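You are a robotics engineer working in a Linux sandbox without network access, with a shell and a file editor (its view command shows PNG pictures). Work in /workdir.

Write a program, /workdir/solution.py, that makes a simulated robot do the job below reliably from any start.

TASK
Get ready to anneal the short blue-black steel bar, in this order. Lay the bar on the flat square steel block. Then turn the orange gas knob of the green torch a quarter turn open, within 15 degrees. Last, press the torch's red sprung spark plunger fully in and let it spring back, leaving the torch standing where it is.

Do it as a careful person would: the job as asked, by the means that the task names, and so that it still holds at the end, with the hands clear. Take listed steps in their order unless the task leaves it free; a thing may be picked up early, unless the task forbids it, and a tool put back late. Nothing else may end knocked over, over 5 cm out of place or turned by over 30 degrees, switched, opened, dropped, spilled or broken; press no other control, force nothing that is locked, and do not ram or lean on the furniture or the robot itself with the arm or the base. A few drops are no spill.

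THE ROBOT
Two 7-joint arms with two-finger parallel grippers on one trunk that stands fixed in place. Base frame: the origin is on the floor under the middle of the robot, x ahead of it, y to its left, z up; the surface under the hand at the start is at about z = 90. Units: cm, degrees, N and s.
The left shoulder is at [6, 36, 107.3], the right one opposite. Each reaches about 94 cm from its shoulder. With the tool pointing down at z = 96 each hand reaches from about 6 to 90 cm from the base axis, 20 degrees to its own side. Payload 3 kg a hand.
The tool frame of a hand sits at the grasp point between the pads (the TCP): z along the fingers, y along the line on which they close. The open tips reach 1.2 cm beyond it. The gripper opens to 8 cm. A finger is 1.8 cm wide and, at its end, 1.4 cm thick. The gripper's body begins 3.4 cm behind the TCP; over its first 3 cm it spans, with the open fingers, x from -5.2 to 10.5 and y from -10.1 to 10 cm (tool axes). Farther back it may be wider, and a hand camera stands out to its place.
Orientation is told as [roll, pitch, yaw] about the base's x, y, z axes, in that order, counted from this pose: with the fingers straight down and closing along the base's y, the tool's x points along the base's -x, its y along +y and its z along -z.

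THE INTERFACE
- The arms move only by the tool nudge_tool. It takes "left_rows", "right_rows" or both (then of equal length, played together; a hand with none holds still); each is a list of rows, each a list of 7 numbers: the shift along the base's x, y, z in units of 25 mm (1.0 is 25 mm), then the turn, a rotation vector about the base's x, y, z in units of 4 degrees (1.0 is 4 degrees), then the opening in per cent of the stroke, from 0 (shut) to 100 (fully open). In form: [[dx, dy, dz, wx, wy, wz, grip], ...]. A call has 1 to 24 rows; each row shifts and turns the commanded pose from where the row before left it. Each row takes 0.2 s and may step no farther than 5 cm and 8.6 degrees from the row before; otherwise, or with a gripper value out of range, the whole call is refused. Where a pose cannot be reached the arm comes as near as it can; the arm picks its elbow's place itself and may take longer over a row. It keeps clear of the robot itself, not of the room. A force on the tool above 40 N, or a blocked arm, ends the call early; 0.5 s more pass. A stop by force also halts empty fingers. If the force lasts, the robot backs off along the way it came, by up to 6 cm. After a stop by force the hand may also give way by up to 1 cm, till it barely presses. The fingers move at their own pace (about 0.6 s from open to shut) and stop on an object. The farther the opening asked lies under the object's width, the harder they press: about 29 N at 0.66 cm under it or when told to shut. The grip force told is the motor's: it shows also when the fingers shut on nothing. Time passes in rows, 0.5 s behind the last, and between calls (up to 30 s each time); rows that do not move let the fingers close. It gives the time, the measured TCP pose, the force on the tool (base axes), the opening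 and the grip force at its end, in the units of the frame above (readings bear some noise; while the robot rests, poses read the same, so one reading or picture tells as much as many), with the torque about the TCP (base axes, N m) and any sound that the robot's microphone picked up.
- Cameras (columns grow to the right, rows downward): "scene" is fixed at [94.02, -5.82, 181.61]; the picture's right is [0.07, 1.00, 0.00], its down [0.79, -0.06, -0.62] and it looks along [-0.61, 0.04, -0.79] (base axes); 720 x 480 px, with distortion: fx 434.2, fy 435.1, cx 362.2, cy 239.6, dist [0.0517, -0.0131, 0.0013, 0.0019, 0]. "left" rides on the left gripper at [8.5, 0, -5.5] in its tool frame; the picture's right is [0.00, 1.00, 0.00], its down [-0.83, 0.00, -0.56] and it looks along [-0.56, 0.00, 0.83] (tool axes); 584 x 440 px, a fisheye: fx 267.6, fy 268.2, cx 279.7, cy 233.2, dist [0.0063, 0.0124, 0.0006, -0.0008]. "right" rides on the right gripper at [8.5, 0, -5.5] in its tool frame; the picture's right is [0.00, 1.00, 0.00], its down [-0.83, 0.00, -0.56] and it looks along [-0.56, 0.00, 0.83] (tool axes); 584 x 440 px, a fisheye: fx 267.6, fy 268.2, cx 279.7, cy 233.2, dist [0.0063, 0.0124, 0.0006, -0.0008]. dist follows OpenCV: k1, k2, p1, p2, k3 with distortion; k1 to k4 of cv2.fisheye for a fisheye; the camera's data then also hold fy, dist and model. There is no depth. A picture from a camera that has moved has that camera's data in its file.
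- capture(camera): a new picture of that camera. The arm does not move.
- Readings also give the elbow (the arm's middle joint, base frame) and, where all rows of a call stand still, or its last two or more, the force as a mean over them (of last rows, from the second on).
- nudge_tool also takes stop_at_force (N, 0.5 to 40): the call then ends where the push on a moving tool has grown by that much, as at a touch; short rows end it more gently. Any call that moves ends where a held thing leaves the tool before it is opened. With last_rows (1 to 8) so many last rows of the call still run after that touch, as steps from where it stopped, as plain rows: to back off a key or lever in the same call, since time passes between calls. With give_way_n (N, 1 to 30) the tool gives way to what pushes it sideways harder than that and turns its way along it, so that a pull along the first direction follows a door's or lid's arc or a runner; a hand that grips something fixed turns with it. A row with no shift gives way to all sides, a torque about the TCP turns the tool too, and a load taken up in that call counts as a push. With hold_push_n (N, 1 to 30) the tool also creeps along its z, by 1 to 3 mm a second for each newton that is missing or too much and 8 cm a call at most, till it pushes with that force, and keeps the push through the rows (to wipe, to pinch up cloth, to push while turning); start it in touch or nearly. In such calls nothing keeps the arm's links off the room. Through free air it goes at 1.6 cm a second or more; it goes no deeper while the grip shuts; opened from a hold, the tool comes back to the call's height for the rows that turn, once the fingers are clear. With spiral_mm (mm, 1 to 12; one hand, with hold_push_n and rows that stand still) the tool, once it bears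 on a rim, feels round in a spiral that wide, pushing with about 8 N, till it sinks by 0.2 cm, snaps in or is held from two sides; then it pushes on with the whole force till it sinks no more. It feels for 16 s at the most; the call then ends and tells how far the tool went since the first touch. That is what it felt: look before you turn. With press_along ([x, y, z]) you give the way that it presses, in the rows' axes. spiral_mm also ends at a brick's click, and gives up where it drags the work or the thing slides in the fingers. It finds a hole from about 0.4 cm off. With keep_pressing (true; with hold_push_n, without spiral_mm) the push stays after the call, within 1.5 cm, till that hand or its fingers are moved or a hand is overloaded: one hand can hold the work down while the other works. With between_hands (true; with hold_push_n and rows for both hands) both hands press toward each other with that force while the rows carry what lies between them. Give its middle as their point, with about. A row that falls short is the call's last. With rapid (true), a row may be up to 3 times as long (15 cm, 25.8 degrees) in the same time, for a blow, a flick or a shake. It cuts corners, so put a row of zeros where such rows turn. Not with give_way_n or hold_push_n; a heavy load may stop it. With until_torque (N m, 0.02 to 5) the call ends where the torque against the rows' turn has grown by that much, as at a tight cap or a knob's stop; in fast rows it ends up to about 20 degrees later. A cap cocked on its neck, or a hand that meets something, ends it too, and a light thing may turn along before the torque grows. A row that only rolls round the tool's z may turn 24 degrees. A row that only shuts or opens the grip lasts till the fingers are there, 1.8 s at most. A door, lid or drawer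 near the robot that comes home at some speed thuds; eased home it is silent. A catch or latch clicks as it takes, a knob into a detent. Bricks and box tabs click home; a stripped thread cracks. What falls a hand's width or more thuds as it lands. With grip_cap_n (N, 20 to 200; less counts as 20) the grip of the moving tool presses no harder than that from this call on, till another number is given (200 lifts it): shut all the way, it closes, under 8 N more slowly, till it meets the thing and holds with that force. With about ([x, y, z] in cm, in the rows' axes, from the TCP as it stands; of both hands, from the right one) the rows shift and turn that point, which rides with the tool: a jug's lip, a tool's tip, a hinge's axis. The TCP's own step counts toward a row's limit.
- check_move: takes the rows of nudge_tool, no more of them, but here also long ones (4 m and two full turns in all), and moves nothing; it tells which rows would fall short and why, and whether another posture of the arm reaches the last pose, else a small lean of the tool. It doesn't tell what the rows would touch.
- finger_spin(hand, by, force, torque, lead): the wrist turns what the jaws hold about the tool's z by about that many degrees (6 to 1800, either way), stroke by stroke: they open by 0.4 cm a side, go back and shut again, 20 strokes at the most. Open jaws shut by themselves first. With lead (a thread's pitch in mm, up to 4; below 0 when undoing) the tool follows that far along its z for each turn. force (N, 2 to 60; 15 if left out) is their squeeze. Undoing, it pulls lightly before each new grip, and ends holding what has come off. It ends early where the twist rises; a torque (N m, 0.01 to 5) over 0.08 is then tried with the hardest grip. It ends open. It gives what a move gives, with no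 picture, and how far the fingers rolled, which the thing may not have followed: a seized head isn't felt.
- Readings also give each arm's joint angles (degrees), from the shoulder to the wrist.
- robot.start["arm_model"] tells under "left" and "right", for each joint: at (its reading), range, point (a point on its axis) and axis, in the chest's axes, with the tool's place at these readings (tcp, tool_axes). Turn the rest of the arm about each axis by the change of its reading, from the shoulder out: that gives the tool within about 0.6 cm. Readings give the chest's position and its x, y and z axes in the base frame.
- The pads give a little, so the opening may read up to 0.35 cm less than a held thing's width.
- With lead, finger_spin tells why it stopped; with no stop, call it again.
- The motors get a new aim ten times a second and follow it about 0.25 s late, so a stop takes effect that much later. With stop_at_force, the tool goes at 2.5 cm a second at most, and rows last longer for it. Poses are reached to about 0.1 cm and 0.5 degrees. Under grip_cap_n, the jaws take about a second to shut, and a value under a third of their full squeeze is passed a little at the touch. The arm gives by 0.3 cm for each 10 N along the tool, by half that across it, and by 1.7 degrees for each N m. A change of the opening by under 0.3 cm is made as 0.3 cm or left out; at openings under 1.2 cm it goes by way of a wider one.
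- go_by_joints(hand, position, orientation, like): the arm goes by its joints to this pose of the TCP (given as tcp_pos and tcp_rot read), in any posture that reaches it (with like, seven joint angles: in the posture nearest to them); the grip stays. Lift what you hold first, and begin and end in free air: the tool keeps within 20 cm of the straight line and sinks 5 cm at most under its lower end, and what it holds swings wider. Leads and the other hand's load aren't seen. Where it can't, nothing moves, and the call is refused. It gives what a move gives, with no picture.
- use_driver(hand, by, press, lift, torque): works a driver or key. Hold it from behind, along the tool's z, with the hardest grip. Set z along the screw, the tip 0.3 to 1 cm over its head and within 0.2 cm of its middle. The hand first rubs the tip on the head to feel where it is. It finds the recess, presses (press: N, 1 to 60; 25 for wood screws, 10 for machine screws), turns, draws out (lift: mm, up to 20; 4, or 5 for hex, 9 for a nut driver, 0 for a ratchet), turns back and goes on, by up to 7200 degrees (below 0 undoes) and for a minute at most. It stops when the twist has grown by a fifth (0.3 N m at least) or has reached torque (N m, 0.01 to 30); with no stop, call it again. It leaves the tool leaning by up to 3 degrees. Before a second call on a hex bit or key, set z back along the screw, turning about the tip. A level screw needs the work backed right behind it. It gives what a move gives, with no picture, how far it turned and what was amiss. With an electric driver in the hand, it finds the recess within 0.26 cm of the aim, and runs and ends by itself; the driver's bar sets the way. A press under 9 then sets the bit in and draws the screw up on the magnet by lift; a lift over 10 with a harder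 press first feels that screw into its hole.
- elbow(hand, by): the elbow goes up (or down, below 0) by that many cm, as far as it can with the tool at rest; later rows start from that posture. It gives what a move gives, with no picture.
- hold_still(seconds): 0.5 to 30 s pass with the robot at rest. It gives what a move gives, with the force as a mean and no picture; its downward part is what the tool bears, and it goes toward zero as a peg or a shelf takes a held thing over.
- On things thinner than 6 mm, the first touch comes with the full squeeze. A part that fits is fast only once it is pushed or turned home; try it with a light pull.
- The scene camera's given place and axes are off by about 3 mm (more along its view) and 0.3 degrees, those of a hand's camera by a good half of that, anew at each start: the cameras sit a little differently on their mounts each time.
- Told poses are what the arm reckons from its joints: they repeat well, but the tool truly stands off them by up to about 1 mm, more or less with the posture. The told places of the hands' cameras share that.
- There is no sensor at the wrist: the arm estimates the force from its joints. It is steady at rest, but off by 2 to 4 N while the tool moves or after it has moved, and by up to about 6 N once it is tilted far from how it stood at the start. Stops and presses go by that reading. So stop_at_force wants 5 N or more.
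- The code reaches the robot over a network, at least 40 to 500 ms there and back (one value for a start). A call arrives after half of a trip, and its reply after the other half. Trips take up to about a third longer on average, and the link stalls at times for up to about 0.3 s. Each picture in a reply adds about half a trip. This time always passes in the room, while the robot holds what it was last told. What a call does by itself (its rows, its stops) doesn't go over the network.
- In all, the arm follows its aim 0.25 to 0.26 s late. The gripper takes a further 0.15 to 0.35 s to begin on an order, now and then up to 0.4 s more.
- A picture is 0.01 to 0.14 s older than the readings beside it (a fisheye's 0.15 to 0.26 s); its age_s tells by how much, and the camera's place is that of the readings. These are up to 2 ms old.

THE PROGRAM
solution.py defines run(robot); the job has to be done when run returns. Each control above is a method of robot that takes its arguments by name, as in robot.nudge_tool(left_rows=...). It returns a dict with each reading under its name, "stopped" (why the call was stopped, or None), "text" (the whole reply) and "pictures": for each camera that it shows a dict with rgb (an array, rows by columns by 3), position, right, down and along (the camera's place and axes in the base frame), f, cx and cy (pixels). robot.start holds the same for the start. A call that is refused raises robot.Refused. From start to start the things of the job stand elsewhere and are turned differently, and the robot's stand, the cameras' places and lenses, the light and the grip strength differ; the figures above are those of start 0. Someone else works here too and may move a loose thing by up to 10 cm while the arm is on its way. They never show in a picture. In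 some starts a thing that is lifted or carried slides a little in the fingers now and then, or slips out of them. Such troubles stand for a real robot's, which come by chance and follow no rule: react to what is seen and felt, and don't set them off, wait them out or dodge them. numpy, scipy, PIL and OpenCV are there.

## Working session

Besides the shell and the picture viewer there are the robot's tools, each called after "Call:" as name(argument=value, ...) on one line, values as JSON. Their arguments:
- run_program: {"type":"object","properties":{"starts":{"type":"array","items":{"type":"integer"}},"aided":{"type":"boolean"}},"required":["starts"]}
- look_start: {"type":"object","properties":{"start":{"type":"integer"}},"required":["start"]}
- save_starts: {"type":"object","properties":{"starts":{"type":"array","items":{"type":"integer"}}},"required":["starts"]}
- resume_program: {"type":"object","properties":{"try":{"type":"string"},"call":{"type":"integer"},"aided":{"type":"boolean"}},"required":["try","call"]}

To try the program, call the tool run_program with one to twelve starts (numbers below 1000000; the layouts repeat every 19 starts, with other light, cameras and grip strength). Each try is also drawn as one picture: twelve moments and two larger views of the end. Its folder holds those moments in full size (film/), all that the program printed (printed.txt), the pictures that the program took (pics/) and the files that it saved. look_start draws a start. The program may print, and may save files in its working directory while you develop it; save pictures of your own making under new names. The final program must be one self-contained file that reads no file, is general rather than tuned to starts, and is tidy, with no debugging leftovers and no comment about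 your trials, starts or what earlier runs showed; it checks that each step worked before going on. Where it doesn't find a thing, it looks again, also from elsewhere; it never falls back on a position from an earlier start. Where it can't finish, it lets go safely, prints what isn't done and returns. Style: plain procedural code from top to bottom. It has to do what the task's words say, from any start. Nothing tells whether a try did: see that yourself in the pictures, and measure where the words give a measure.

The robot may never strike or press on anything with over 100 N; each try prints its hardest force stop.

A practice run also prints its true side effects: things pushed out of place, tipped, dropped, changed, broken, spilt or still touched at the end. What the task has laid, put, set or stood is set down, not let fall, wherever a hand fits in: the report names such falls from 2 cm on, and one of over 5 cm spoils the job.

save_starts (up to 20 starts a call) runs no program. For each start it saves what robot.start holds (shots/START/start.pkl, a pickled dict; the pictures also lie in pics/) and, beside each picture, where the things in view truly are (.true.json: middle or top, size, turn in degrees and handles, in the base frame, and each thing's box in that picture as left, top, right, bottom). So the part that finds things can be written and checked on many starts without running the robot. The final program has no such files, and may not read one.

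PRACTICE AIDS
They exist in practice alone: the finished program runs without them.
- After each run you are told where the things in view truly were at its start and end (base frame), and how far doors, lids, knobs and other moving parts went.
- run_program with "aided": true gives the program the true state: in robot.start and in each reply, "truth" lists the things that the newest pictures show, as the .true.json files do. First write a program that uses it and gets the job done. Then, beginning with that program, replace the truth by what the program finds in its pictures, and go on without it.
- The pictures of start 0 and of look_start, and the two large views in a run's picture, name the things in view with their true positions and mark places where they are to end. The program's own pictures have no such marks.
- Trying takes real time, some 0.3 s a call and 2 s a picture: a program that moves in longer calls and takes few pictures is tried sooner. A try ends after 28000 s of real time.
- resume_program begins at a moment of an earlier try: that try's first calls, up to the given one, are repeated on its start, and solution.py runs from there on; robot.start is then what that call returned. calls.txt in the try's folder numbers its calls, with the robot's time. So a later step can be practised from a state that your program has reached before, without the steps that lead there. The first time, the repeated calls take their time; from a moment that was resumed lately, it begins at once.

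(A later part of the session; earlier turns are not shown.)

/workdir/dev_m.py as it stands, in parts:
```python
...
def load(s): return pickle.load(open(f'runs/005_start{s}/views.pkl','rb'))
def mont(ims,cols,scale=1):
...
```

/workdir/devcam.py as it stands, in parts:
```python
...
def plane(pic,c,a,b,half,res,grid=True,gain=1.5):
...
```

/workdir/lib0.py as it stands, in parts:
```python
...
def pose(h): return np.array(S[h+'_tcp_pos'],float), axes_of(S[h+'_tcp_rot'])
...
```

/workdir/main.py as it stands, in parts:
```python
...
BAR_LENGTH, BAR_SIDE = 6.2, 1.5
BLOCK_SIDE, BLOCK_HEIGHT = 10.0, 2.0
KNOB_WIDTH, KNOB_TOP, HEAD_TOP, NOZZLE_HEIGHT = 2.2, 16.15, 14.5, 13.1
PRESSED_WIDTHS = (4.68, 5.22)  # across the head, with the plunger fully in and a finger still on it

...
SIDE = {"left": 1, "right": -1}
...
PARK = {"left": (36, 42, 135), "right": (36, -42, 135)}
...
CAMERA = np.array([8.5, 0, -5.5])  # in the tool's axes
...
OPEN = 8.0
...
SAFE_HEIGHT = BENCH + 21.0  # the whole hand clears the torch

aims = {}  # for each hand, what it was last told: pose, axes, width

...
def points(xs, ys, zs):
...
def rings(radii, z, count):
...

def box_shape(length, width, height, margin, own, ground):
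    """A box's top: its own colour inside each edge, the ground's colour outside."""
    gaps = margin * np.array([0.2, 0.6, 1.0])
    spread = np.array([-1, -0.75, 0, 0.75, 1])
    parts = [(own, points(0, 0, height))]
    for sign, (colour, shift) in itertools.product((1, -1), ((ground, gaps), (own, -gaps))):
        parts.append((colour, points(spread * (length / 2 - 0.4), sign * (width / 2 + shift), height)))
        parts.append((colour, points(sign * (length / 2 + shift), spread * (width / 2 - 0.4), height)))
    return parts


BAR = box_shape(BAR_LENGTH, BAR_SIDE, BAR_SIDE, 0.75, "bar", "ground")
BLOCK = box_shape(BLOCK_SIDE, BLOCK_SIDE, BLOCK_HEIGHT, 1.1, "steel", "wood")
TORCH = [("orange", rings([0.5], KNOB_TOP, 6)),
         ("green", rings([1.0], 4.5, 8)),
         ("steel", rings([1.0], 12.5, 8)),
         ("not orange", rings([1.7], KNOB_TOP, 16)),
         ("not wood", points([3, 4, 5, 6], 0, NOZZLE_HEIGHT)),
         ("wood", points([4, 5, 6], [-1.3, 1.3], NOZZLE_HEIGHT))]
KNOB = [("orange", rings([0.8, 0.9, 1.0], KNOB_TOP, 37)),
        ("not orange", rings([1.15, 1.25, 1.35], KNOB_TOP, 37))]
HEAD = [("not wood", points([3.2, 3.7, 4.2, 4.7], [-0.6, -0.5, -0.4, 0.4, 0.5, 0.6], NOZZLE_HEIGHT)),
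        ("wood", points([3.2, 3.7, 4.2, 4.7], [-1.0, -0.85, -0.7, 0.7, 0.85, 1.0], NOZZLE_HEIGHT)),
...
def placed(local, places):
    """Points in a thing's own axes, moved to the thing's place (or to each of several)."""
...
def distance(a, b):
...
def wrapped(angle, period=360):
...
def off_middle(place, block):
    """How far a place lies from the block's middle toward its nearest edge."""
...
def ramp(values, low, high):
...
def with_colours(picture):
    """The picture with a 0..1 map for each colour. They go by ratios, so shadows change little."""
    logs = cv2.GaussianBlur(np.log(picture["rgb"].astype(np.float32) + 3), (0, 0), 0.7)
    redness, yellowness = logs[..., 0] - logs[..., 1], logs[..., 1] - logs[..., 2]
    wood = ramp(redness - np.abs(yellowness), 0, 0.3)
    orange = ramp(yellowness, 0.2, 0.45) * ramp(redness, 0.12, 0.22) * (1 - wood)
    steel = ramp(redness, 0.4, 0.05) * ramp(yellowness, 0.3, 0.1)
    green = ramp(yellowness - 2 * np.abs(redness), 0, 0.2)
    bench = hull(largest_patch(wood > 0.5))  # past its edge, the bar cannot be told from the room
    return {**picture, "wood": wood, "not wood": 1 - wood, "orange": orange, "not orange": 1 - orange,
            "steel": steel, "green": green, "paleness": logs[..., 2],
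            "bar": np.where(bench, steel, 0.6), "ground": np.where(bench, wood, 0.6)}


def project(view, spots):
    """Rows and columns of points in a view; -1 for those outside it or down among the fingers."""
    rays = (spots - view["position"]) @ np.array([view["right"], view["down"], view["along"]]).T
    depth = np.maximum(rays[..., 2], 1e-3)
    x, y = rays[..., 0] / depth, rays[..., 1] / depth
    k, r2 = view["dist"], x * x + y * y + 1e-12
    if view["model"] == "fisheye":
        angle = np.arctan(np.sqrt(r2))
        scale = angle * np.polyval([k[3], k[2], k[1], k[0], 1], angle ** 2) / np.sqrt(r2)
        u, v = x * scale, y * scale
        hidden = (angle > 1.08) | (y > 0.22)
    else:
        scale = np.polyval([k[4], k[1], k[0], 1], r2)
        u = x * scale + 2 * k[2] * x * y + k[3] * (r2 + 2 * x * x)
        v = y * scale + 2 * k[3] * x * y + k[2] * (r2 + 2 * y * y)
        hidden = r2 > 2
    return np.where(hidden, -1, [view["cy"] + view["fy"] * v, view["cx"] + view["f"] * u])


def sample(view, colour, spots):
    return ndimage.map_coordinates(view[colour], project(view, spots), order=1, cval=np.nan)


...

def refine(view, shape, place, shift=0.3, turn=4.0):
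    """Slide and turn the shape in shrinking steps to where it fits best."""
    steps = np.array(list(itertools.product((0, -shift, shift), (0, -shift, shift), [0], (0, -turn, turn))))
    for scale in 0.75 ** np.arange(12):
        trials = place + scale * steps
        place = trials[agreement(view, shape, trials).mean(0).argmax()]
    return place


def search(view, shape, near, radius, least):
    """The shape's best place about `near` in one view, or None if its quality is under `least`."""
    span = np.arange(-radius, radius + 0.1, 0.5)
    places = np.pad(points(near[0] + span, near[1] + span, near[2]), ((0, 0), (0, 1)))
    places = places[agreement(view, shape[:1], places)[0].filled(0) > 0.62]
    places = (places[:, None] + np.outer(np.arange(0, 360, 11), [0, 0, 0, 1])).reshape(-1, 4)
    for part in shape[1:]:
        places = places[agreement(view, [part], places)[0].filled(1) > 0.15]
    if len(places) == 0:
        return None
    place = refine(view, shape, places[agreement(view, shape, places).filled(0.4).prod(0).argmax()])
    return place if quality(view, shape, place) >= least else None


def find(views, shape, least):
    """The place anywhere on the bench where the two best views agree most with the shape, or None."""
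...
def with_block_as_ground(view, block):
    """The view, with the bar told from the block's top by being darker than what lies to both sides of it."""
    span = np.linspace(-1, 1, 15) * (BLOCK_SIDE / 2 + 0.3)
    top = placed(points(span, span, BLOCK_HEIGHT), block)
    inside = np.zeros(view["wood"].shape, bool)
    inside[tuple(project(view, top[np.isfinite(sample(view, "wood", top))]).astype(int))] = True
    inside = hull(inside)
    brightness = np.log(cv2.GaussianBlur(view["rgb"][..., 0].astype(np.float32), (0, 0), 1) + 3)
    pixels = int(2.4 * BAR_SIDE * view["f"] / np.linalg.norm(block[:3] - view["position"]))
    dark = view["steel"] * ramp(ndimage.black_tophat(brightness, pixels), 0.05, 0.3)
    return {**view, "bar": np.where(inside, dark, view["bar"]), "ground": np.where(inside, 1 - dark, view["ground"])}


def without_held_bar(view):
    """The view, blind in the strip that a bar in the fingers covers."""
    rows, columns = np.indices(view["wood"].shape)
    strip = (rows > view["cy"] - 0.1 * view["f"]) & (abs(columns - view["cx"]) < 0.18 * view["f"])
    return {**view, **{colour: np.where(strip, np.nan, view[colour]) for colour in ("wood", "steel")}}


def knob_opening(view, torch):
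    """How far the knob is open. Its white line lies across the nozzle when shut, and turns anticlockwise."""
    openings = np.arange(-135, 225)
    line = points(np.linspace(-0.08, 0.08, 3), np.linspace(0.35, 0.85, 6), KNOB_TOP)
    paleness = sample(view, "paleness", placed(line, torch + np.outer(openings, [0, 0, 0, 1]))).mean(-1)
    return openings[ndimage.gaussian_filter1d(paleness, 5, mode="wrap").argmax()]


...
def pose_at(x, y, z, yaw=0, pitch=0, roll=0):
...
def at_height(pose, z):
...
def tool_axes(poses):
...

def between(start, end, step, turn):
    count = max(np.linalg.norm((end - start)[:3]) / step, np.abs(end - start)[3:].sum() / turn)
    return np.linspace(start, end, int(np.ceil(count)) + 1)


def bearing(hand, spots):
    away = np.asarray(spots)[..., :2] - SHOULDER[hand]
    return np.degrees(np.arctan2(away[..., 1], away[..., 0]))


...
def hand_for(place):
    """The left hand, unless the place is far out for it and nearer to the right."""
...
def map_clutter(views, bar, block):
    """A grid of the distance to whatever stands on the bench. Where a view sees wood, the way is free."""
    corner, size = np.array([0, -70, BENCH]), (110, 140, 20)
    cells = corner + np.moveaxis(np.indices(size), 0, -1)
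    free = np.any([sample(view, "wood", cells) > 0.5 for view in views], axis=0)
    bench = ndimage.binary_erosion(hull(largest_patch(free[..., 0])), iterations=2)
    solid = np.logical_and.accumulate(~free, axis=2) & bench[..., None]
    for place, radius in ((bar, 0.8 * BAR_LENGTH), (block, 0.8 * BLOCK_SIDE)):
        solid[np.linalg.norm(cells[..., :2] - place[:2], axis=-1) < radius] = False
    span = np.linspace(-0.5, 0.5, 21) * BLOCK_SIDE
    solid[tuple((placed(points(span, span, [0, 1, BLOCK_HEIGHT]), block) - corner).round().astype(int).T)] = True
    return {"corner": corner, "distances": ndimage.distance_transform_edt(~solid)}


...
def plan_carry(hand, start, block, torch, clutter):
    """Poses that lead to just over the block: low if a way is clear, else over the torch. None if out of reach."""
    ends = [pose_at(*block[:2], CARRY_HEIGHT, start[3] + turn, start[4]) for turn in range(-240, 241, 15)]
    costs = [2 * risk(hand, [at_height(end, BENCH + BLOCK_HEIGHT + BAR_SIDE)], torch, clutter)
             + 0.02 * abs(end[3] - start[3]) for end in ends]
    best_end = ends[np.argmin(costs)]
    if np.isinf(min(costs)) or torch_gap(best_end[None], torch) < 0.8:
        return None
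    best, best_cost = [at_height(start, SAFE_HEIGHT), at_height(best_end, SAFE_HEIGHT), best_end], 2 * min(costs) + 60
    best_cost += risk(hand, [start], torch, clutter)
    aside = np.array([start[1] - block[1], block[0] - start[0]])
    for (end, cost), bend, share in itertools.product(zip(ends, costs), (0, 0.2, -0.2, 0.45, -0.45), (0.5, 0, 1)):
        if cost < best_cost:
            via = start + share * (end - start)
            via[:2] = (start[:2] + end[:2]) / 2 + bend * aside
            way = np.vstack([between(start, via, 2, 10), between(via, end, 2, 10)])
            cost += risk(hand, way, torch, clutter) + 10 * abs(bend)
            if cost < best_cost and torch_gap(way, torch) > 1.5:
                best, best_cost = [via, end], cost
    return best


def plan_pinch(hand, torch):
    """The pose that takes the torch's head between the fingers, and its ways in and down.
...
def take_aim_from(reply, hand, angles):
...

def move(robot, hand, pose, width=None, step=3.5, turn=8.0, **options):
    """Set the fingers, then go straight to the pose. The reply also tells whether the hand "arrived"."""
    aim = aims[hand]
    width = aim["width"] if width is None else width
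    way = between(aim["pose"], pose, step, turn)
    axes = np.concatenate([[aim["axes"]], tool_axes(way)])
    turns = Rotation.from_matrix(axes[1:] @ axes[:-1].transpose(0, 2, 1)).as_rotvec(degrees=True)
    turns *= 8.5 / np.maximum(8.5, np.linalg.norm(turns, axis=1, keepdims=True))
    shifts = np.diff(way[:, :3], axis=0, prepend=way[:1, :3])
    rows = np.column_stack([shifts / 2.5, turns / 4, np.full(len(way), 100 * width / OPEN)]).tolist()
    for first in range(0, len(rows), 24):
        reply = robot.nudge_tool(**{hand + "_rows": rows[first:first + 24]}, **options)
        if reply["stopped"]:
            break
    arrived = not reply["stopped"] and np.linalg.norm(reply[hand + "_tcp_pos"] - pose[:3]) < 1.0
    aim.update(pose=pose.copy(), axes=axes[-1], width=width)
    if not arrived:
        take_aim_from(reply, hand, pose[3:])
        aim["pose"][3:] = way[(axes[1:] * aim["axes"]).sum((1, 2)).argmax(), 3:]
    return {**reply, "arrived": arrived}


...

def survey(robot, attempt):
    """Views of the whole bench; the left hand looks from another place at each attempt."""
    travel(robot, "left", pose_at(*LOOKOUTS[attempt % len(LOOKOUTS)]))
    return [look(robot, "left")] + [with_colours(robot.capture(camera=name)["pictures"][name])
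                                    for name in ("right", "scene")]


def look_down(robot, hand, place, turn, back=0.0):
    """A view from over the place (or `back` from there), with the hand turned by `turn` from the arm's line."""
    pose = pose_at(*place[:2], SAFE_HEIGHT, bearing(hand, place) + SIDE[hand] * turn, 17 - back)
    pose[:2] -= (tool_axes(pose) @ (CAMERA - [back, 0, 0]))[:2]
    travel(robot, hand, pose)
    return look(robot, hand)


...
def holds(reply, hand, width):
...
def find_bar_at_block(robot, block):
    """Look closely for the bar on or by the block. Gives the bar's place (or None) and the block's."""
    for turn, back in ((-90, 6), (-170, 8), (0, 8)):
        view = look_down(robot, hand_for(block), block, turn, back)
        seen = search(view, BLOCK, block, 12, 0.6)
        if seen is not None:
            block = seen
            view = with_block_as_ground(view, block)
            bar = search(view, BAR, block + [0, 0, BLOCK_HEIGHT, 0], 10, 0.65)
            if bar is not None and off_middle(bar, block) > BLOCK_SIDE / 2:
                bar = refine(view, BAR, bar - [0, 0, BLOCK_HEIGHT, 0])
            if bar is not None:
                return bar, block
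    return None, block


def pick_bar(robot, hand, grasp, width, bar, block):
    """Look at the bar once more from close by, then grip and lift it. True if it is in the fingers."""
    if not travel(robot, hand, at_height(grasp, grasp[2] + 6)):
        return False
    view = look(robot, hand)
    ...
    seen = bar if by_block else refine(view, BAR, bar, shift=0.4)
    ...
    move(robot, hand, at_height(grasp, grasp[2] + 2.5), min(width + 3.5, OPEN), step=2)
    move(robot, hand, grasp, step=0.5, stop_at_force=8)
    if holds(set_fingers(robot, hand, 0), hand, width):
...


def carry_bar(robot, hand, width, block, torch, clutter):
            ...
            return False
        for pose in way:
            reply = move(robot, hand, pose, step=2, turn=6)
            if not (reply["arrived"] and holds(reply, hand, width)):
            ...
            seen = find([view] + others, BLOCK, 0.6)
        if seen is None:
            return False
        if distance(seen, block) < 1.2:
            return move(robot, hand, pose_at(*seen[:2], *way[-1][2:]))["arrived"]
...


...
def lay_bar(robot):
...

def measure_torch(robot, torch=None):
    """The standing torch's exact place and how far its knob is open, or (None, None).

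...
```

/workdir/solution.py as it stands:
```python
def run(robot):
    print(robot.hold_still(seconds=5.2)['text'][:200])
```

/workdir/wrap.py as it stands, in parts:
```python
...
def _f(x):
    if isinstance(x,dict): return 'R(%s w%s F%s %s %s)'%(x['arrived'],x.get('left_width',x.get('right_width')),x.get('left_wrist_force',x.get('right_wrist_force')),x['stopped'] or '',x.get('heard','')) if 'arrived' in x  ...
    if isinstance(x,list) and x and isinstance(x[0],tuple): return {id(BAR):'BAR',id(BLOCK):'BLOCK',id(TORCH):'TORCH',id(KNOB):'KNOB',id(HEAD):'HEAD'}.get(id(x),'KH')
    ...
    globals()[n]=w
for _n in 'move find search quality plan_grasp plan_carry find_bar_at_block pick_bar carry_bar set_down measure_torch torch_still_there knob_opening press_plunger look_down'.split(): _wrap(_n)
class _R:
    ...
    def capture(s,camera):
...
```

View /workdir/v/m.png

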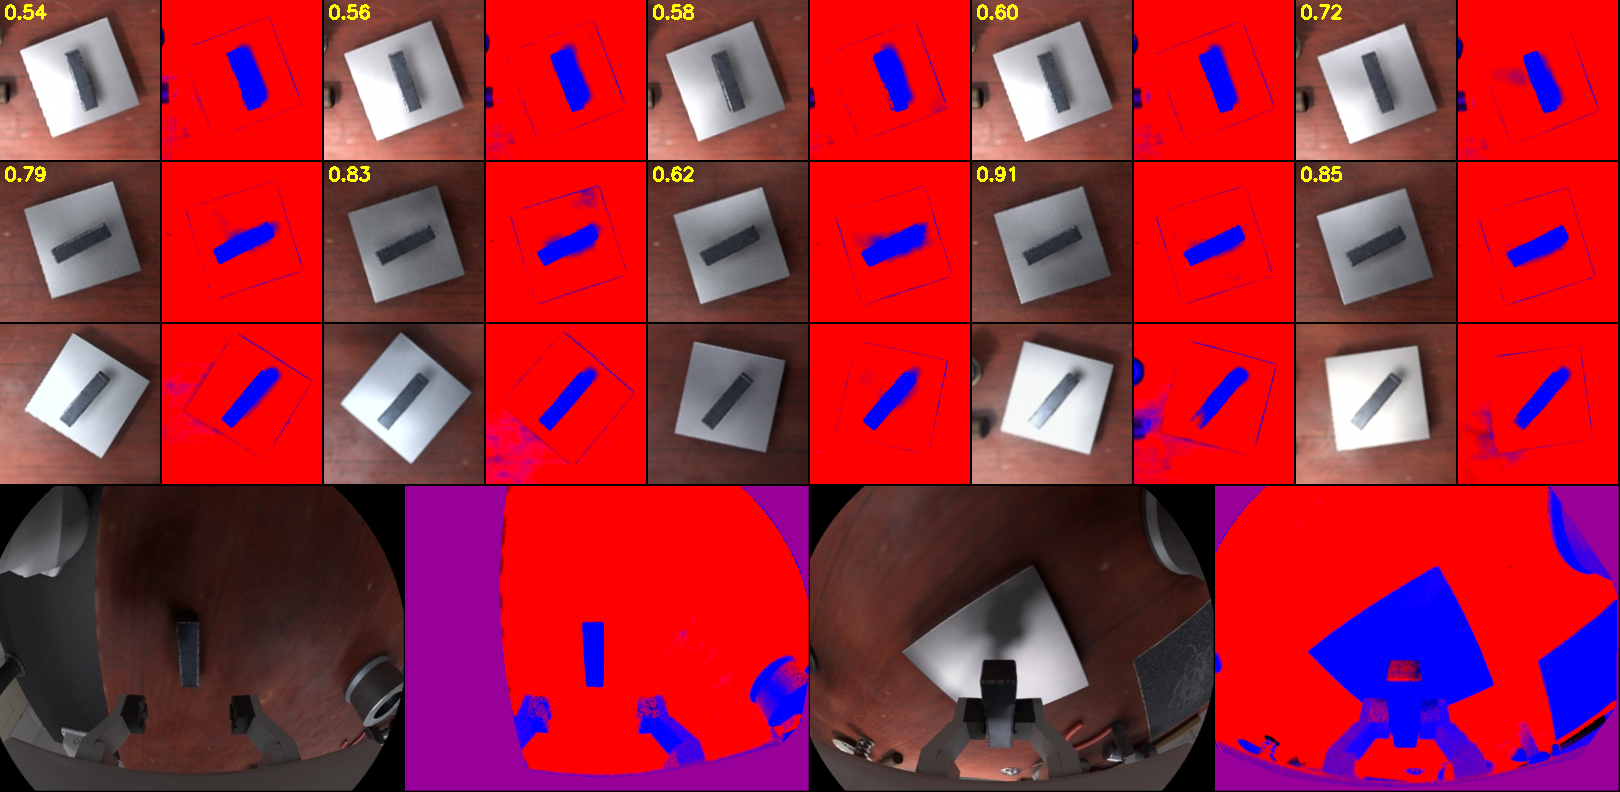

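```bash
cd /workdir && python - <<'E'
s=open('main.py').read()
def rep(a,b):
    global s
    assert s.count(a)==1,a
    s=s.replace(a,b)
def sec(a,b,t):
    global s
    i=s.index(a);j=s.index(b,i) if b else len(s)
    s=s[:i]+t+s[j:]
rep('''PRESSED_WIDTHS =''','''UNLIT_SECONDS = 16  # unlit gas that has run this long is shut off again
PRESSED_WIDTHS =''')
rep('''aims = {}''','''UNKNOWN = 0.6  # how far a point that cannot be seen counts as having any colour

aims = {}''')
sec('def box_shape','TORCH = [','''def box_shape(length, width, height, margin, own, ground):
    """A box's top: its own colour inside each edge, the ground's colour in a margin outside."""
    gaps = np.array([0.2, 0.6, 1.0])
    spread = np.array([-1, -0.75, 0, 0.75, 1])
    parts = [(own, points(0, 0, height))]
    for sign, (colour, shift) in itertools.product((1, -1), ((ground, margin * gaps), (own, -0.75 * gaps))):
        parts.append((colour, points(spread * (length / 2 - 0.4), sign * (width / 2 + shift), height)))
        parts.append((colour, points(sign * (length / 2 + shift), spread * (width / 2 - 0.4), height)))
    return parts


BAR = box_shape(BAR_LENGTH, BAR_SIDE, BAR_SIDE, 0.75, "bar", "ground")
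SHADED_BAR = box_shape(BAR_LENGTH, BAR_SIDE, BAR_SIDE, 2.2, "bar", "ground")  # leaves room for its shadow
BLOCK = box_shape(BLOCK_SIDE, BLOCK_SIDE, BLOCK_HEIGHT, 1.1, "steel", "wood")
''')
sec('HEAD = [','HAND = ','''NOZZLE = [("not wood", points(np.linspace(3.2, 6.4, 9), [-0.6, -0.5, -0.4, 0.4, 0.5, 0.6], NOZZLE_HEIGHT)),
          ("wood", points(np.linspace(3.2, 6.4, 9), [-1.0, -0.85, -0.7, 0.7, 0.85, 1.0], NOZZLE_HEIGHT))]
HEAD = KNOB + NOZZLE + [("steel", points([-1.7, 1.7], np.linspace(-1, 1, 5), HEAD_TOP))]
FLAME = [("blue", points(np.linspace(8, 10, 5), 0, NOZZLE_HEIGHT)),
         ("bright", points(np.linspace(8, 10, 5), 0, NOZZLE_HEIGHT))]
''')
rep('''            "steel": steel, "green": green, "paleness": logs[..., 2],
            "bar": np.where(bench, steel, 0.6), "ground": np.where(bench, wood, 0.6)}''','''            "steel": steel, "green": green, "blue": ramp(-redness - yellowness, 0.05, 0.2),
            "bright": ramp(logs[..., 2], 3.0, 5.5),
            "bar": np.where(bench, steel, UNKNOWN), "ground": np.where(bench, wood, UNKNOWN)}''')
sec('def sample(','def refine','''def sample(view, colour, spots, unseen=UNKNOWN):
    return ndimage.map_coordinates(view[colour], project(view, spots), order=1, cval=unseen)


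def agreement(view, shape, places):
    """For each part and each place, how much of the part shows its colour."""
    return np.array([sample(view, colour, placed(local, places)).mean(-1) for colour, local in shape])


def quality(view, shape, place):
    parts = agreement(view, shape, place)
    return float(parts.mean() + parts.min()) / 2


''')
rep('.filled(0) > 0.62]',' > UNKNOWN + 0.02]');rep('.filled(1) > 0.15',' > 0.15');rep('.filled(0.4)','')
rep('''    place = refine(view, shape, places[agreement(view, shape, places).prod(0).argmax()])
''','''    place = refine(view, shape, places[agreement(view, shape, places).prod(0).argmax()])
''')
rep('top[np.isfinite(sample(view, "wood", top))]','top[sample(view, "wood", top, unseen=-1) >= 0]')
rep('sample(view, "wood", cells) > 0.5','sample(view, "wood", cells, unseen=0) > 0.5')
rep('paleness = sample(view, "paleness",','whiteness = sample(view, "bright",');rep('filter1d(paleness','filter1d(whiteness')
sec('def between(','def bearing','''def way_through(poses, step, turn):
    """Poses in short steps along straight legs, with a pause at the start of each leg."""
    legs = []
    for start, end in zip(poses, poses[1:]):
        yaw, pitch, roll = np.abs(end - start)[3:]
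        count = max(np.linalg.norm((end - start)[:3]) / step, np.hypot(yaw + roll, pitch) / turn)
        legs.append(np.linspace(start, end, int(np.ceil(count)) + 1))
    return np.vstack(legs)


''')
rep('np.vstack([between(start, via, 2, 10), between(via, end, 2, 10)])','way_through([start, via, end], 2, 10)')
sec('def move(','def survey','''def move(robot, hand, *poses, width=None, step=3.5, turn=8.0, **options):
    """Set the fingers, then go straight from pose to pose. The reply also tells whether the hand "arrived"."""
    aim = aims[hand]
    width = aim["width"] if width is None else width
    way = way_through([aim["pose"], *poses], step, turn)
    axes = np.concatenate([[aim["axes"]], tool_axes(way)])
    turns = Rotation.from_matrix(axes[1:] @ axes[:-1].transpose(0, 2, 1)).as_rotvec(degrees=True)
    turns *= 8.5 / np.maximum(8.5, np.linalg.norm(turns, axis=1, keepdims=True))
    shifts = np.diff(way[:, :3], axis=0, prepend=way[:1, :3])
    rows = np.column_stack([shifts / 2.5, turns / 4, np.full(len(way), 100 * width / OPEN)]).round(6).tolist()
    for first in range(0, len(rows), 24):
        reply = robot.nudge_tool(**{hand + "_rows": rows[first:first + 24]}, **options)
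        if reply["stopped"]:
            break
    arrived = not reply["stopped"] and np.linalg.norm(reply[hand + "_tcp_pos"] - way[-1, :3]) < 1.0
    aim.update(pose=way[-1], axes=axes[-1], width=width, time=reply["t"])
    if not arrived:
        take_aim_from(reply, hand, way[-1, 3:])
        aim["pose"][3:] = way[(axes[1:] * aim["axes"]).sum((1, 2)).argmax(), 3:]
    return {**reply, "arrived": arrived}


def set_fingers(robot, hand, width, **options):
    return move(robot, hand, aims[hand]["pose"], width=width, **options)


def lifted(pose):
    return at_height(pose, max(pose[2], SAFE_HEIGHT))


def park(robot, hand):
    if distance(aims[hand]["pose"], PARK[hand]) > 2:
        move(robot, hand, lifted(aims[hand]["pose"]), pose_at(*PARK[hand]), width=OPEN)


def travel(robot, hand, pose):
    """Take the open hand up, across and down to the pose, and let it settle. The other hand makes way."""
    park(robot, "right" if hand == "left" else "left")
    return move(robot, hand, lifted(aims[hand]["pose"]), lifted(pose), pose, pose, width=OPEN)["arrived"]


def look(robot, camera):
    """A new view. The place of a hand's camera also tells finely where that hand stands."""
    view = with_colours(robot.capture(camera=camera)["pictures"][camera])
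    if camera in aims:
        aims[camera]["pose"][:3] = view["position"] - aims[camera]["axes"] @ CAMERA
    return view


def look_round(robot):
    return [look(robot, camera) for camera in ("left", "right", "scene")]


''')
sec('    return [look(robot, "left")] + [','def look_down','''    return look_round(robot)


''')
rep('((-90, 6), (-170, 8), (0, 8))','((-90, 3), (-170, 8), (0, 8))')
rep('search(view, BAR, block + [0, 0, BLOCK_HEIGHT, 0], 10, 0.65)','search(view, SHADED_BAR, block + [0, 0, BLOCK_HEIGHT, 0], 10, 0.62)')
sec('    if not travel(robot, hand, at_height(grasp, grasp[2] + 6))','    move(robot, hand, grasp, step=0.5','''    if not travel(robot, hand, at_height(grasp, grasp[2] + 8)):
        return False
    view = look(robot, hand)
    if off_middle(bar, block) < (BLOCK_SIDE + BAR_LENGTH) / 2 + 1:
        seen = bar if search(with_block_as_ground(view, block), SHADED_BAR, bar, 1, 0.5) is not None else None
    else:
        seen = search(view, BAR, bar, 1, 0.65)
    if seen is None or abs(wrapped(seen[3] - bar[3], 180)) > 12:
        return False
    grasp = grasp + pose_at(*(seen - bar)[:3], wrapped(seen[3] - bar[3], 180))
    move(robot, hand, at_height(grasp, grasp[2] + 3), width=min(width + 3.5, OPEN), step=2)
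''')
sec('        for pose in way:\n','        if seen is None:\n            return False\n        if distance','''        reply = move(robot, hand, *way, step=2, turn=6)
        if not (reply["arrived"] and holds(reply, hand, width)):
            return False
        view = without_held_bar(look(robot, hand))
        seen = refine(view, BLOCK, block)
        if quality(view, BLOCK, seen) < 0.55:
            seen = find(look_round(robot), BLOCK, 0.68)
''')
sec('def measure_torch',None,'''def sight_torch(robot, torch, turn=-90):
    """The standing torch's place and how far its knob is open, seen from right above; or (None, None)."""
    for attempt in range(6):
        if torch is None:
            torch = find(survey(robot, attempt), TORCH, 0.5)
        if torch is None:
            continue
        view = look_down(robot, hand_for(torch), torch, turn)
        seen = search(view, HEAD, torch, 5, 0.6)
        if seen is not None and distance(seen, torch) < 1.5:
            seen = refine(view, NOZZLE, refine(view, KNOB, seen, shift=0.1, turn=0), shift=0)
            return seen, knob_opening(view, seen)
        torch = seen
    return None, None


def turn_knob(robot, torch, angle):
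    """Grip the knob from above and turn it, pressing lightly so that the torch does not turn along.

    Gives the time at which the turn began.
    """
    hand = hand_for(torch)
    grip = pose_at(*torch[:2], torch[2] + KNOB_TOP + 0.05, bearing(hand, torch) - SIDE[hand] * 125 - angle / 2)
    turned, press = grip + pose_at(0, 0, 0, angle), pose_at(0, 0, -0.4)
    gripped = (move(robot, hand, lifted(grip), grip + pose_at(0, 0, 2), width=4.5, grip_cap_n=200)["arrived"]
               and move(robot, hand, grip, step=0.5, stop_at_force=8)["arrived"]
               and holds(set_fingers(robot, hand, 0), hand, KNOB_WIDTH))
    began = aims[hand]["time"]
    if gripped:
        move(robot, hand, grip + press, turned + press, turned, turn=6.5)
    return began


def press_plunger(robot, torch):
    """Pinch the plunger in and let it go. Tells whether it went fully in, and whether the torch now burns."""
    hand = hand_for(torch)
    pinch, inward, downward = plan_pinch(hand, torch)
    under = pinch + 0.5 * downward
    before = under - 5 * inward
    pressed = False
    if move(robot, hand, lifted(before), before, under - 1.5 * inward, under, width=OPEN, step=2)["arrived"]:
        view = look(robot, hand)
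        if quality(view, KNOB, refine(view, KNOB, torch, shift=0.2, turn=0)) > 0.6:
            move(robot, hand, pinch, width=6.4, grip_cap_n=20)
            pressed = PRESSED_WIDTHS[0] < set_fingers(robot, hand, 0)[hand + "_width"] < PRESSED_WIDTHS[1]
    move(robot, hand, aims[hand]["pose"] + 0.8 * downward, width=OPEN)
    move(robot, hand, aims[hand]["pose"] - 6 * inward, step=1.5)
    view = look(robot, hand)
    return pressed, quality(view, FLAME, refine(view, FLAME, torch, shift=0, turn=3)) > 0.7


def light_torch(robot):
    """Open the gas and spark it without delay. Tells whether the knob is open and whether the plunger was pressed."""
    for _ in range(3):  # seen twice, with the hand turned half round between, the camera's own offset shows
        opposite, _ = sight_torch(robot, None, turn=90)
        if opposite is None:
            return False, False
        seen, opening = sight_torch(robot, opposite)
        if seen is not None and distance(seen, opposite) < 1.5:
            break
    else:
        return False, False
    offset = (opposite - seen) * [0.5, 0.5, 0, 0]

    pressed, burning, opened_at = False, False, aims[hand_for(seen)]["time"]
    for tries_left in range(12, -1, -1):
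        torch = seen + offset
        unlit_gas = opening > 10 and not burning
        if unlit_gas and (tries_left == 0 or aims[hand_for(torch)]["time"] - opened_at > UNLIT_SECONDS):
            turn_knob(robot, torch, -min(opening, 90))
        elif tries_left == 0:
            break
        elif abs(opening - 90) > 10:
            began = turn_knob(robot, torch, np.clip(90 - opening, -90, 90))
            pressed, opened_at = False, opened_at if unlit_gas else began
        else:
            pressed, burning = press_plunger(robot, torch)
        seen, opening = sight_torch(robot, seen)
        if seen is None:
            return False, False
        if abs(opening - 90) <= 10 and pressed and burning:
            return True, True
    return abs(opening - 90) <= 10, False


def run(robot):
    for hand in SIDE:
        aims[hand] = {"width": OPEN}
        take_aim_from(robot.start, hand, (0, 0, 0))
    laid = lay_bar(robot)
    opened, pressed = light_torch(robot) if laid else (False, False)
    for hand in SIDE:
        park(robot, hand)
    steps = {"lay the bar on the block": laid, "open the gas knob": opened, "press the spark plunger": pressed}
    undone = [step for step, done in steps.items() if not done]
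    print("Not done: " + "; ".join(undone) if undone else "Done.")
''')
open('main.py','w').write(s)
w=open('wrap.py').read()
w=w.replace('measure_torch torch_still_there','sight_torch turn_knob').replace("'R(%s w%s","'R(t%s %s w%s").replace("%(x['arrived'],","%(x['t'],x['arrived'],").replace("'KH'","'other'")
open('wrap.py','w').write(w)
E
cat > dev_a.py <<'E'
from dev_m import *
from devcam import *
import main as S
np.set_printoptions(precision=2,suppress=True,linewidth=200)
ims=[]
for s in (1,2):
    V=pickle.load(open(f'runs/011_start{s}/views.pkl','rb'))
    for i in (13,14,16,17,19,20,21):
        cam,p,T=V[i];a=T['spark button']['axis'];K=np.array([*T['gas knob']['centre'][:2],90,np.degrees(np.arctan2(a[1],a[0]))%360])
        v=S.with_colours(p);q=S.search(v,S.HEAD,K,5,.3);q=S.refine(v,S.NOZZLE,S.refine(v,S.KNOB,q,.1,0),0)
        print(s,i,q-K,round(S.quality(v,S.HEAD,q),2),round(S.quality(v,S.KNOB,q),2),S.knob_opening(v,q),T['gas knob']['now'],round(S.quality(v,S.FLAME,q),2))
        ims.append(plane(p,[*q[:2],106.15],[0,1,0],[1,0,0],2,.02,True,1.3))
cv2.imwrite('v/m.png',mont(ims,7))
E
python dev_a.py; cat main.py wrap.py > solution.py
```

```text
1 13 [-0.06  0.1   0.   -0.54] 0.86 0.87 0 0.0 0.06
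1 14 [-0.1   0.19  0.   -0.02] 0.86 0.88 -2 0.0 0.06
1 16 [-0.15  0.06  0.    0.18] 0.86 0.89 86 89.1 0.08
1 17 [-0.11  0.19  0.   -0.05] 0.85 0.87 92 89.1 0.06
1 19 [-0.15  0.13  0.    0.07] 0.74 0.75 -135 89.1 0.16
1 20 [-0.07  0.13  0.   -0.28] 0.87 0.9 90 89.1 1.0
1 21 [-0.1   0.24  0.   -0.11] 0.86 0.87 88 89.1 0.99
2 13 [-0.03  0.03  0.   -0.36] 0.89 0.96 1 0.0 0.06
2 14 [0.02 0.08 0.   0.09] 0.87 0.93 0 0.0 0.08
2 16 [-0.12  0.02  0.   -0.35] 0.89 0.96 87 87.1 0.07
2 17 [-0.02  0.07  0.    0.2 ] 0.88 0.93 85 87.1 0.06
2 19 [  -0.03    0.03    0.   -183.93] 0.67 0.75 -88 87.1 0.6
2 20 [-0.06  0.01  0.   -0.49] 0.88 0.96 90 87.1 1.0
2 21 [-0.    0.05  0.    0.19] 0.87 0.93 85 87.1 1.0
```

View /workdir/v/m.png

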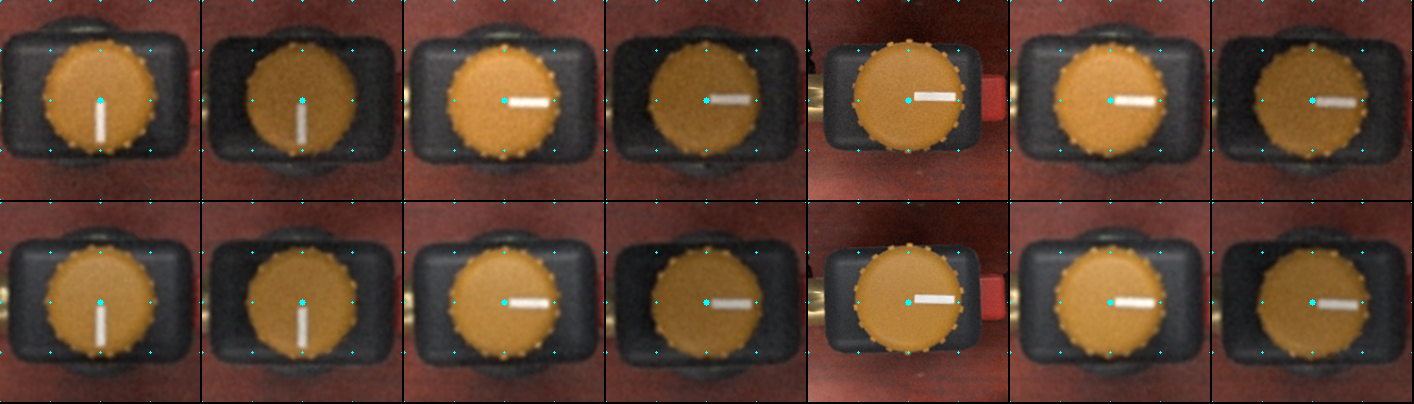

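```bash
cd /workdir && cat > ed.py <<'E'
s=open('main.py').read()
def rep(a,b):
    global s
    assert s.count(a)==1,(s.count(a),a)
    s=s.replace(a,b)
def sec(a,b,t):
    global s
    i=s.index(a);j=s.index(b,i) if b else len(s)
    s=s[:i]+t+s[j:]
def save():
    open('main.py','w').write(s);open('solution.py','w').write(s+open('wrap.py').read())
E
python - <<'E'
from ed import *
rep('rings([0.8, 0.9, 1.0], KNOB_TOP, 37)','rings([0.85, 0.95, 1.03], KNOB_TOP, 37)');rep('rings([1.15, 1.25, 1.35], KNOB_TOP, 37))]','rings([1.07, 1.15, 1.25], KNOB_TOP, 37))]\nKNOB_LINE = [("bright", points([-0.07, 0, 0.07], np.linspace(0.15, 0.85, 8), KNOB_TOP))]')
sec('    openings = np.arange(-135','\n\n# -----','''    trials = torch + np.outer(np.arange(-135, 225, 3), [0, 0, 0, 1])
    line = trials[agreement(view, KNOB_LINE, trials).argmax()]
    return refine(view, KNOB_LINE, line, shift=0.025, turn=3)[3] - torch[3]
''')
rep('hidden = (angle > 1.08) | (y > 0.22)','hidden = (angle > 1.08) | (y > np.where(abs(x) < 0.3, 0.6, 0.22))')
rep('-1 for those outside it or down among the fingers','-1 for those outside it or behind the open hand')
sec('    """The view, blind in the strip','\n\ndef knob_opening','''    """The view, blind where the shut fingers and the bar in them cover it."""
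    rows, columns = np.indices(view["wood"].shape)
    x, y = (columns - view["cx"]) / view["f"], (rows - view["cy"]) / view["f"]
    covered = y > np.where(abs(x) < 0.18, -0.1, 0.22)
    return {**view, **{colour: np.where(covered, UNKNOWN, view[colour]) for colour in ("wood", "steel")}}
''')
save()
E
python dev_a.py
```

```text
1 13 [-0.07  0.    0.   -0.48] 0.69 0.64 0.2907571792602539 0.0 0.07
1 14 [-0.1   0.08  0.    0.11] 0.71 0.66 -0.3363990783691406 0.0 0.06
1 16 [-0.18  0.11  0.    0.35] 0.7 0.66 89.3994140625 89.1 0.07
1 17 [-0.19  0.07  0.    0.58] 0.69 0.64 88.65169787406921 89.1 0.06
1 19 [  -0.19    0.15    0.   -183.64] 0.7 0.73 -87.09362125396729 89.1 0.6
1 20 [-0.09  0.2   0.   -0.48] 0.71 0.67 89.9249153137207 89.1 1.0
1 21 [-0.08  0.29  0.    0.23] 0.68 0.64 87.34976935386658 89.1 0.99
2 13 [ 0.02  0.06  0.   -0.7 ] 0.77 0.73 0.20179009437561035 0.0 0.06
2 14 [ 0.09  0.08  0.   -0.2 ] 0.73 0.7 0.15642642974853516 0.0 0.08
2 16 [-0.1   0.05  0.   -0.66] 0.77 0.73 88.11815929412842 87.1 0.07
2 17 [ 0.03  0.14  0.   -0.18] 0.73 0.69 86.67463302612305 87.1 0.06
2 19 [  -0.07    0.01    0.   -183.99] 0.71 0.81 -90.89493298530579 87.1 0.6
2 20 [-0.06  0.05  0.   -0.09] 0.77 0.74 87.9069836139679 87.1 1.0
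2 21 [ 0.03  0.14  0.   -0.32] 0.73 0.7 87.6961555480957 87.1 1.0
```

Call:
run_program(starts=[190,193,195,196,201,205,206,203])

```text
start 190: the program ran to its end; ended at 107 s after 44 calls; force stops 0; side effects: none; picture: runs/016_start190/film.png
truly, at the start (base frame, cm): blued steel bar middle [26.8, 8.4, 90.7], turned -180.0 degrees; steel bench block top [63.6, -3.2, 92.0], turned -38.0 degrees; gas knob middle [40.5, -10.0, 105.6], turned to 0.0 degrees (shut 0.0, open 90.0); spark button middle [40.5, -7.3, 102.5], slid to -0.0 (shut 0.0, open 0.5); butane torch middle [40.5, -11.7, 97.2], turned -90.0 degrees; binding wire spool middle [56.0, -22.5, 92.5], turned -90.0 degrees; medium doming die middle [56.0, 27.0, 92.6], turned -90.0 degrees
truly, at the end (base frame, cm): blued steel bar middle [63.9, -3.4, 92.7], turned 150.0 degrees; steel bench block top [63.6, -3.2, 92.0], turned -38.0 degrees; gas knob middle [40.5, -10.1, 105.6], turned to 88.8 degrees (shut 0.0, open 90.0); spark button middle [40.5, -7.4, 102.5], slid to -0.0 (shut 0.0, open 0.5); medium ball punch middle [56.0, 46.6, 95.5], turned -90.0 degrees; small ball punch middle [56.0, 51.8, 95.3], turned -90.0 degrees
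truly, parts that move: gas knob turns from 0 (shut) to 90 (open) degrees: 0 at the start, 0 to 88.8 on the way, 88.8 at the end; spark button slides from 0 (shut) to 5 (open) mm: -0 at the start, -0 to 5 on the way, -0 at the end; chain-nose pliers handle turns from 0 (shut) to 28 (open) degrees: 0 at the start, 0 to 0 on the way, 0 at the end
Done.

start 193: the program did not end by itself; ended at 5 s after 5 calls; force stops 0; side effects: none; picture: runs/016_start193/film.png
truly, at the start (base frame, cm): blued steel bar middle [48.9, 7.9, 90.7], turned -153.0 degrees; steel bench block top [74.4, -3.0, 92.0], turned 64.0 degrees; gas knob middle [50.5, -10.0, 105.6], turned to 0.0 degrees (shut 0.0, open 90.0); spark button middle [50.5, -7.3, 102.5], slid to -0.0 (shut 0.0, open 0.5); medium doming die middle [66.0, 27.0, 92.6], turned -90.0 degrees; medium ball punch middle [66.0, 46.6, 95.5], turned -90.0 degrees; butane torch middle [50.5, -11.7, 97.2], turned -90.0 degrees
truly, at the end (base frame, cm): blued steel bar middle [48.9, 7.9, 90.7], turned -153.0 degrees; steel bench block top [74.4, -3.0, 92.0], turned 64.0 degrees; gas knob middle [50.5, -10.0, 105.6], turned to 0.0 degrees (shut 0.0, open 90.0); spark button middle [50.5, -7.3, 102.5], slid to -0.0 (shut 0.0, open 0.5); butane torch middle [50.5, -11.7, 97.2], turned -90.0 degrees
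truly, parts that move: gas knob turns from 0 (shut) to 90 (open) degrees: 0 at the start, 0 to 0 on the way, 0 at the end; spark button slides from 0 (shut) to 5 (open) mm: -0 at the start, -0 to -0 on the way, -0 at the end

start 195: the program ran to its end; ended at 105 s after 45 calls; force stops 0; side effects: none; picture: runs/016_start195/film.png
truly, at the start (base frame, cm): blued steel bar middle [41.4, -2.1, 90.7], turned 88.0 degrees; steel bench block top [62.3, -0.2, 92.0], turned -137.0 degrees; gas knob middle [50.5, -10.0, 105.6], turned to 0.0 degrees (shut 0.0, open 90.0); spark button middle [50.5, -7.3, 102.5], slid to -0.0 (shut 0.0, open 0.5); butane torch middle [50.5, -11.7, 97.2], turned -90.0 degrees; binding wire spool middle [66.0, -22.5, 92.5], turned -90.0 degrees
truly, at the end (base frame, cm): blued steel bar middle [62.2, -0.4, 92.7], turned -33.0 degrees; steel bench block top [62.3, -0.2, 92.0], turned -137.0 degrees; gas knob middle [50.5, -10.1, 105.6], turned to 88.7 degrees (shut 0.0, open 90.0); spark button middle [50.5, -7.4, 102.5], slid to -0.0 (shut 0.0, open 0.5)
truly, parts that move: gas knob turns from 0 (shut) to 90 (open) degrees: 0 at the start, 0 to 88.7 on the way, 88.7 at the end; spark button slides from 0 (shut) to 5 (open) mm: -0 at the start, -0 to 5 on the way, -0 at the end; chain-nose pliers handle turns from 0 (shut) to 28 (open) degrees: 0 at the start, 0 to 0 on the way, 0 at the end
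Done.

start 196: the program did not end by itself; ended at 7 s after 5 calls; force stops 0; side effects: none; picture: runs/016_start196/film.png
truly, at the start (base frame, cm): blued steel bar middle [35.9, 31.4, 90.7], turned 14.0 degrees; steel bench block top [62.6, 13.2, 92.0], turned -150.0 degrees; gas knob middle [45.5, -10.0, 105.6], turned to 0.0 degrees (shut 0.0, open 90.0); spark button middle [45.5, -7.3, 102.5], slid to -0.0 (shut 0.0, open 0.5); butane torch middle [45.5, -11.7, 97.2], turned -90.0 degrees
truly, at the end (base frame, cm): blued steel bar middle [35.9, 31.4, 90.7], turned 14.0 degrees; steel bench block top [62.6, 13.2, 92.0], turned -150.0 degrees; gas knob middle [45.5, -10.0, 105.6], turned to 0.0 degrees (shut 0.0, open 90.0); spark button middle [45.5, -7.3, 102.5], slid to -0.0 (shut 0.0, open 0.5); butane torch middle [45.5, -11.7, 97.2], turned -90.0 degrees
truly, parts that move: gas knob turns from 0 (shut) to 90 (open) degrees: 0 at the start, 0 to 0 on the way, 0 at the end; spark button slides from 0 (shut) to 5 (open) mm: -0 at the start, -0 to -0 on the way, -0 at the end

start 201: the program ran to its end; ended at 114 s after 47 calls; force stops 0; side effects: none; picture: runs/016_start201/film.png
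truly, at the start (base frame, cm): blued steel bar middle [44.4, 17.6, 90.7], turned -138.0 degrees; steel bench block top [72.5, -5.7, 92.0], turned 5.0 degrees; gas knob middle [50.5, -10.0, 105.6], turned to 0.0 degrees (shut 0.0, open 90.0); spark button middle [50.5, -7.3, 102.5], slid to -0.0 (shut 0.0, open 0.5); butane torch middle [50.5, -11.7, 97.2], turned -90.0 degrees; binding wire spool middle [66.0, -22.5, 92.5], turned -90.0 degrees; silver ring middle [63.5, -33.7, 90.6], turned -90.0 degrees; silver ring middle [64.3, -31.3, 90.6], turned -90.0 degrees; parts dish middle [65.5, -33.0, 90.9], turned -90.0 degrees; silver ring middle [65.5, -35.1, 90.6], turned -90.0 degrees; silver ring middle [66.7, -31.3, 90.6], turned -90.0 degrees; silver ring middle [67.5, -33.6, 90.6], turned -90.0 degrees
truly, at the end (base frame, cm): blued steel bar middle [72.7, -6.1, 92.7], turned -168.0 degrees; steel bench block top [72.5, -5.7, 92.0], turned 5.0 degrees; gas knob middle [50.5, -9.9, 105.6], turned to 88.3 degrees (shut 0.0, open 90.0); spark button middle [50.5, -7.2, 102.5], slid to -0.0 (shut 0.0, open 0.5)
truly, parts that move: gas knob turns from 0 (shut) to 90 (open) degrees: 0 at the start, 0 to 88.3 on the way, 88.3 at the end; spark button slides from 0 (shut) to 5 (open) mm: -0 at the start, -0 to 5 on the way, -0 at the end; chain-nose pliers handle turns from 0 (shut) to 28 (open) degrees: 0 at the start, 0 to 0 on the way, 0 at the end
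Done.

start 205: the program ran to its end; ended at 118 s after 47 calls; force stops 0; side effects: none; picture: runs/016_start205/film.png
truly, at the start (base frame, cm): blued steel bar middle [37.2, -2.0, 90.7], turned 125.0 degrees; steel bench block top [63.6, -11.9, 92.0], turned 69.0 degrees; gas knob middle [45.5, -10.0, 105.6], turned to 0.0 degrees (shut 0.0, open 90.0); spark button middle [45.5, -7.3, 102.5], slid to -0.0 (shut 0.0, open 0.5); butane torch middle [45.5, -11.7, 97.2], turned -90.0 degrees; binding wire spool middle [61.0, -22.5, 92.5], turned -90.0 degrees
truly, at the end (base frame, cm): blued steel bar middle [63.4, -12.1, 92.7], turned 66.0 degrees; steel bench block top [63.6, -11.9, 92.0], turned 69.0 degrees; gas knob middle [45.5, -10.2, 105.6], turned to 87.5 degrees (shut 0.0, open 90.0); spark button middle [45.5, -7.5, 102.5], slid to -0.0 (shut 0.0, open 0.5)
truly, parts that move: gas knob turns from 0 (shut) to 90 (open) degrees: 0 at the start, 0 to 87.5 on the way, 87.5 at the end; spark button slides from 0 (shut) to 5 (open) mm: -0 at the start, -0 to 5 on the way, -0 at the end; chain-nose pliers handle turns from 0 (shut) to 28 (open) degrees: 0 at the start, 0 to 0 on the way, 0 at the end; sweeps drawer slides from 0 (shut) to 260 (open) mm: 0 at the start, 0 to 0 on the way, 0 at the end
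Done.

start 206: the program ran to its end; ended at 114 s after 45 calls; force stops 0; side effects: none; picture: runs/016_start206/film.png
truly, at the start (base frame, cm): blued steel bar middle [44.2, 31.2, 90.7], turned -51.0 degrees; steel bench block top [49.0, 12.4, 92.0], turned 58.0 degrees; gas knob middle [40.5, -10.0, 105.6], turned to 0.0 degrees (shut 0.0, open 90.0); spark button middle [40.5, -7.3, 102.5], slid to -0.0 (shut 0.0, open 0.5); binding wire spool middle [56.0, -22.5, 92.5], turned -90.0 degrees; butane torch middle [40.5, -11.7, 97.2], turned -90.0 degrees; hand file middle [63.0, -32.5, 91.1], turned -86.0 degrees; silver ring middle [56.7, -31.3, 90.6], turned -90.0 degrees; silver ring middle [54.3, -31.3, 90.6], turned -90.0 degrees; parts dish middle [55.5, -33.0, 90.9], turned -90.0 degrees; silver ring middle [57.5, -33.7, 90.6], turned -90.0 degrees; silver ring middle [53.5, -33.7, 90.6], turned -90.0 degrees; silver ring middle [55.5, -35.1, 90.6], turned -90.0 degrees
truly, at the end (base frame, cm): blued steel bar middle [48.6, 12.5, 92.7], turned 54.0 degrees; steel bench block top [49.0, 12.4, 92.0], turned 58.0 degrees; gas knob middle [40.6, -10.1, 105.6], turned to 84.7 degrees (shut 0.0, open 90.0); spark button middle [40.6, -7.4, 102.5], slid to -0.0 (shut 0.0, open 0.5); medium ball punch middle [56.0, 46.6, 95.5], turned -90.0 degrees; small ball punch middle [56.0, 51.8, 95.3], turned -90.0 degrees
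truly, parts that move: gas knob turns from 0 (shut) to 90 (open) degrees: 0 at the start, 0 to 84.7 on the way, 84.7 at the end; spark button slides from 0 (shut) to 5 (open) mm: -0 at the start, -0 to 5 on the way, -0 at the end; chain-nose pliers handle turns from 0 (shut) to 28 (open) degrees: 0 at the start, 0 to 0 on the way, 0 at the end
Done.

start 203: the program ran to its end; ended at 115 s after 45 calls; force stops 0; side effects: none; picture: runs/016_start203/film.png
truly, at the start (base frame, cm): blued steel bar middle [49.6, 37.0, 90.7], turned 20.0 degrees; steel bench block top [66.8, 14.1, 92.0], turned 166.0 degrees; gas knob middle [50.5, -5.0, 105.6], turned to 0.0 degrees (shut 0.0, open 90.0); spark button middle [50.5, -2.3, 102.5], slid to -0.0 (shut 0.0, open 0.5); medium doming die middle [66.0, 32.0, 92.6], turned -90.0 degrees; medium ball punch middle [66.0, 51.6, 95.5], turned -90.0 degrees
truly, at the end (base frame, cm): blued steel bar middle [67.0, 14.4, 92.7], turned 80.0 degrees; steel bench block top [66.8, 14.1, 92.0], turned 166.0 degrees; gas knob middle [50.5, -5.1, 105.6], turned to 89.6 degrees (shut 0.0, open 90.0); spark button middle [50.6, -2.3, 102.5], slid to -0.0 (shut 0.0, open 0.5)
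truly, parts that move: gas knob turns from 0 (shut) to 90 (open) degrees: 0 at the start, 0 to 89.6 on the way, 89.6 at the end; spark button slides from 0 (shut) to 5 (open) mm: -0 at the start, -0 to 5 on the way, -0 at the end; chain-nose pliers handle turns from 0 (shut) to 28 (open) degrees: 0 at the start, 0 to 0 on the way, 0 at the end
Done.
```

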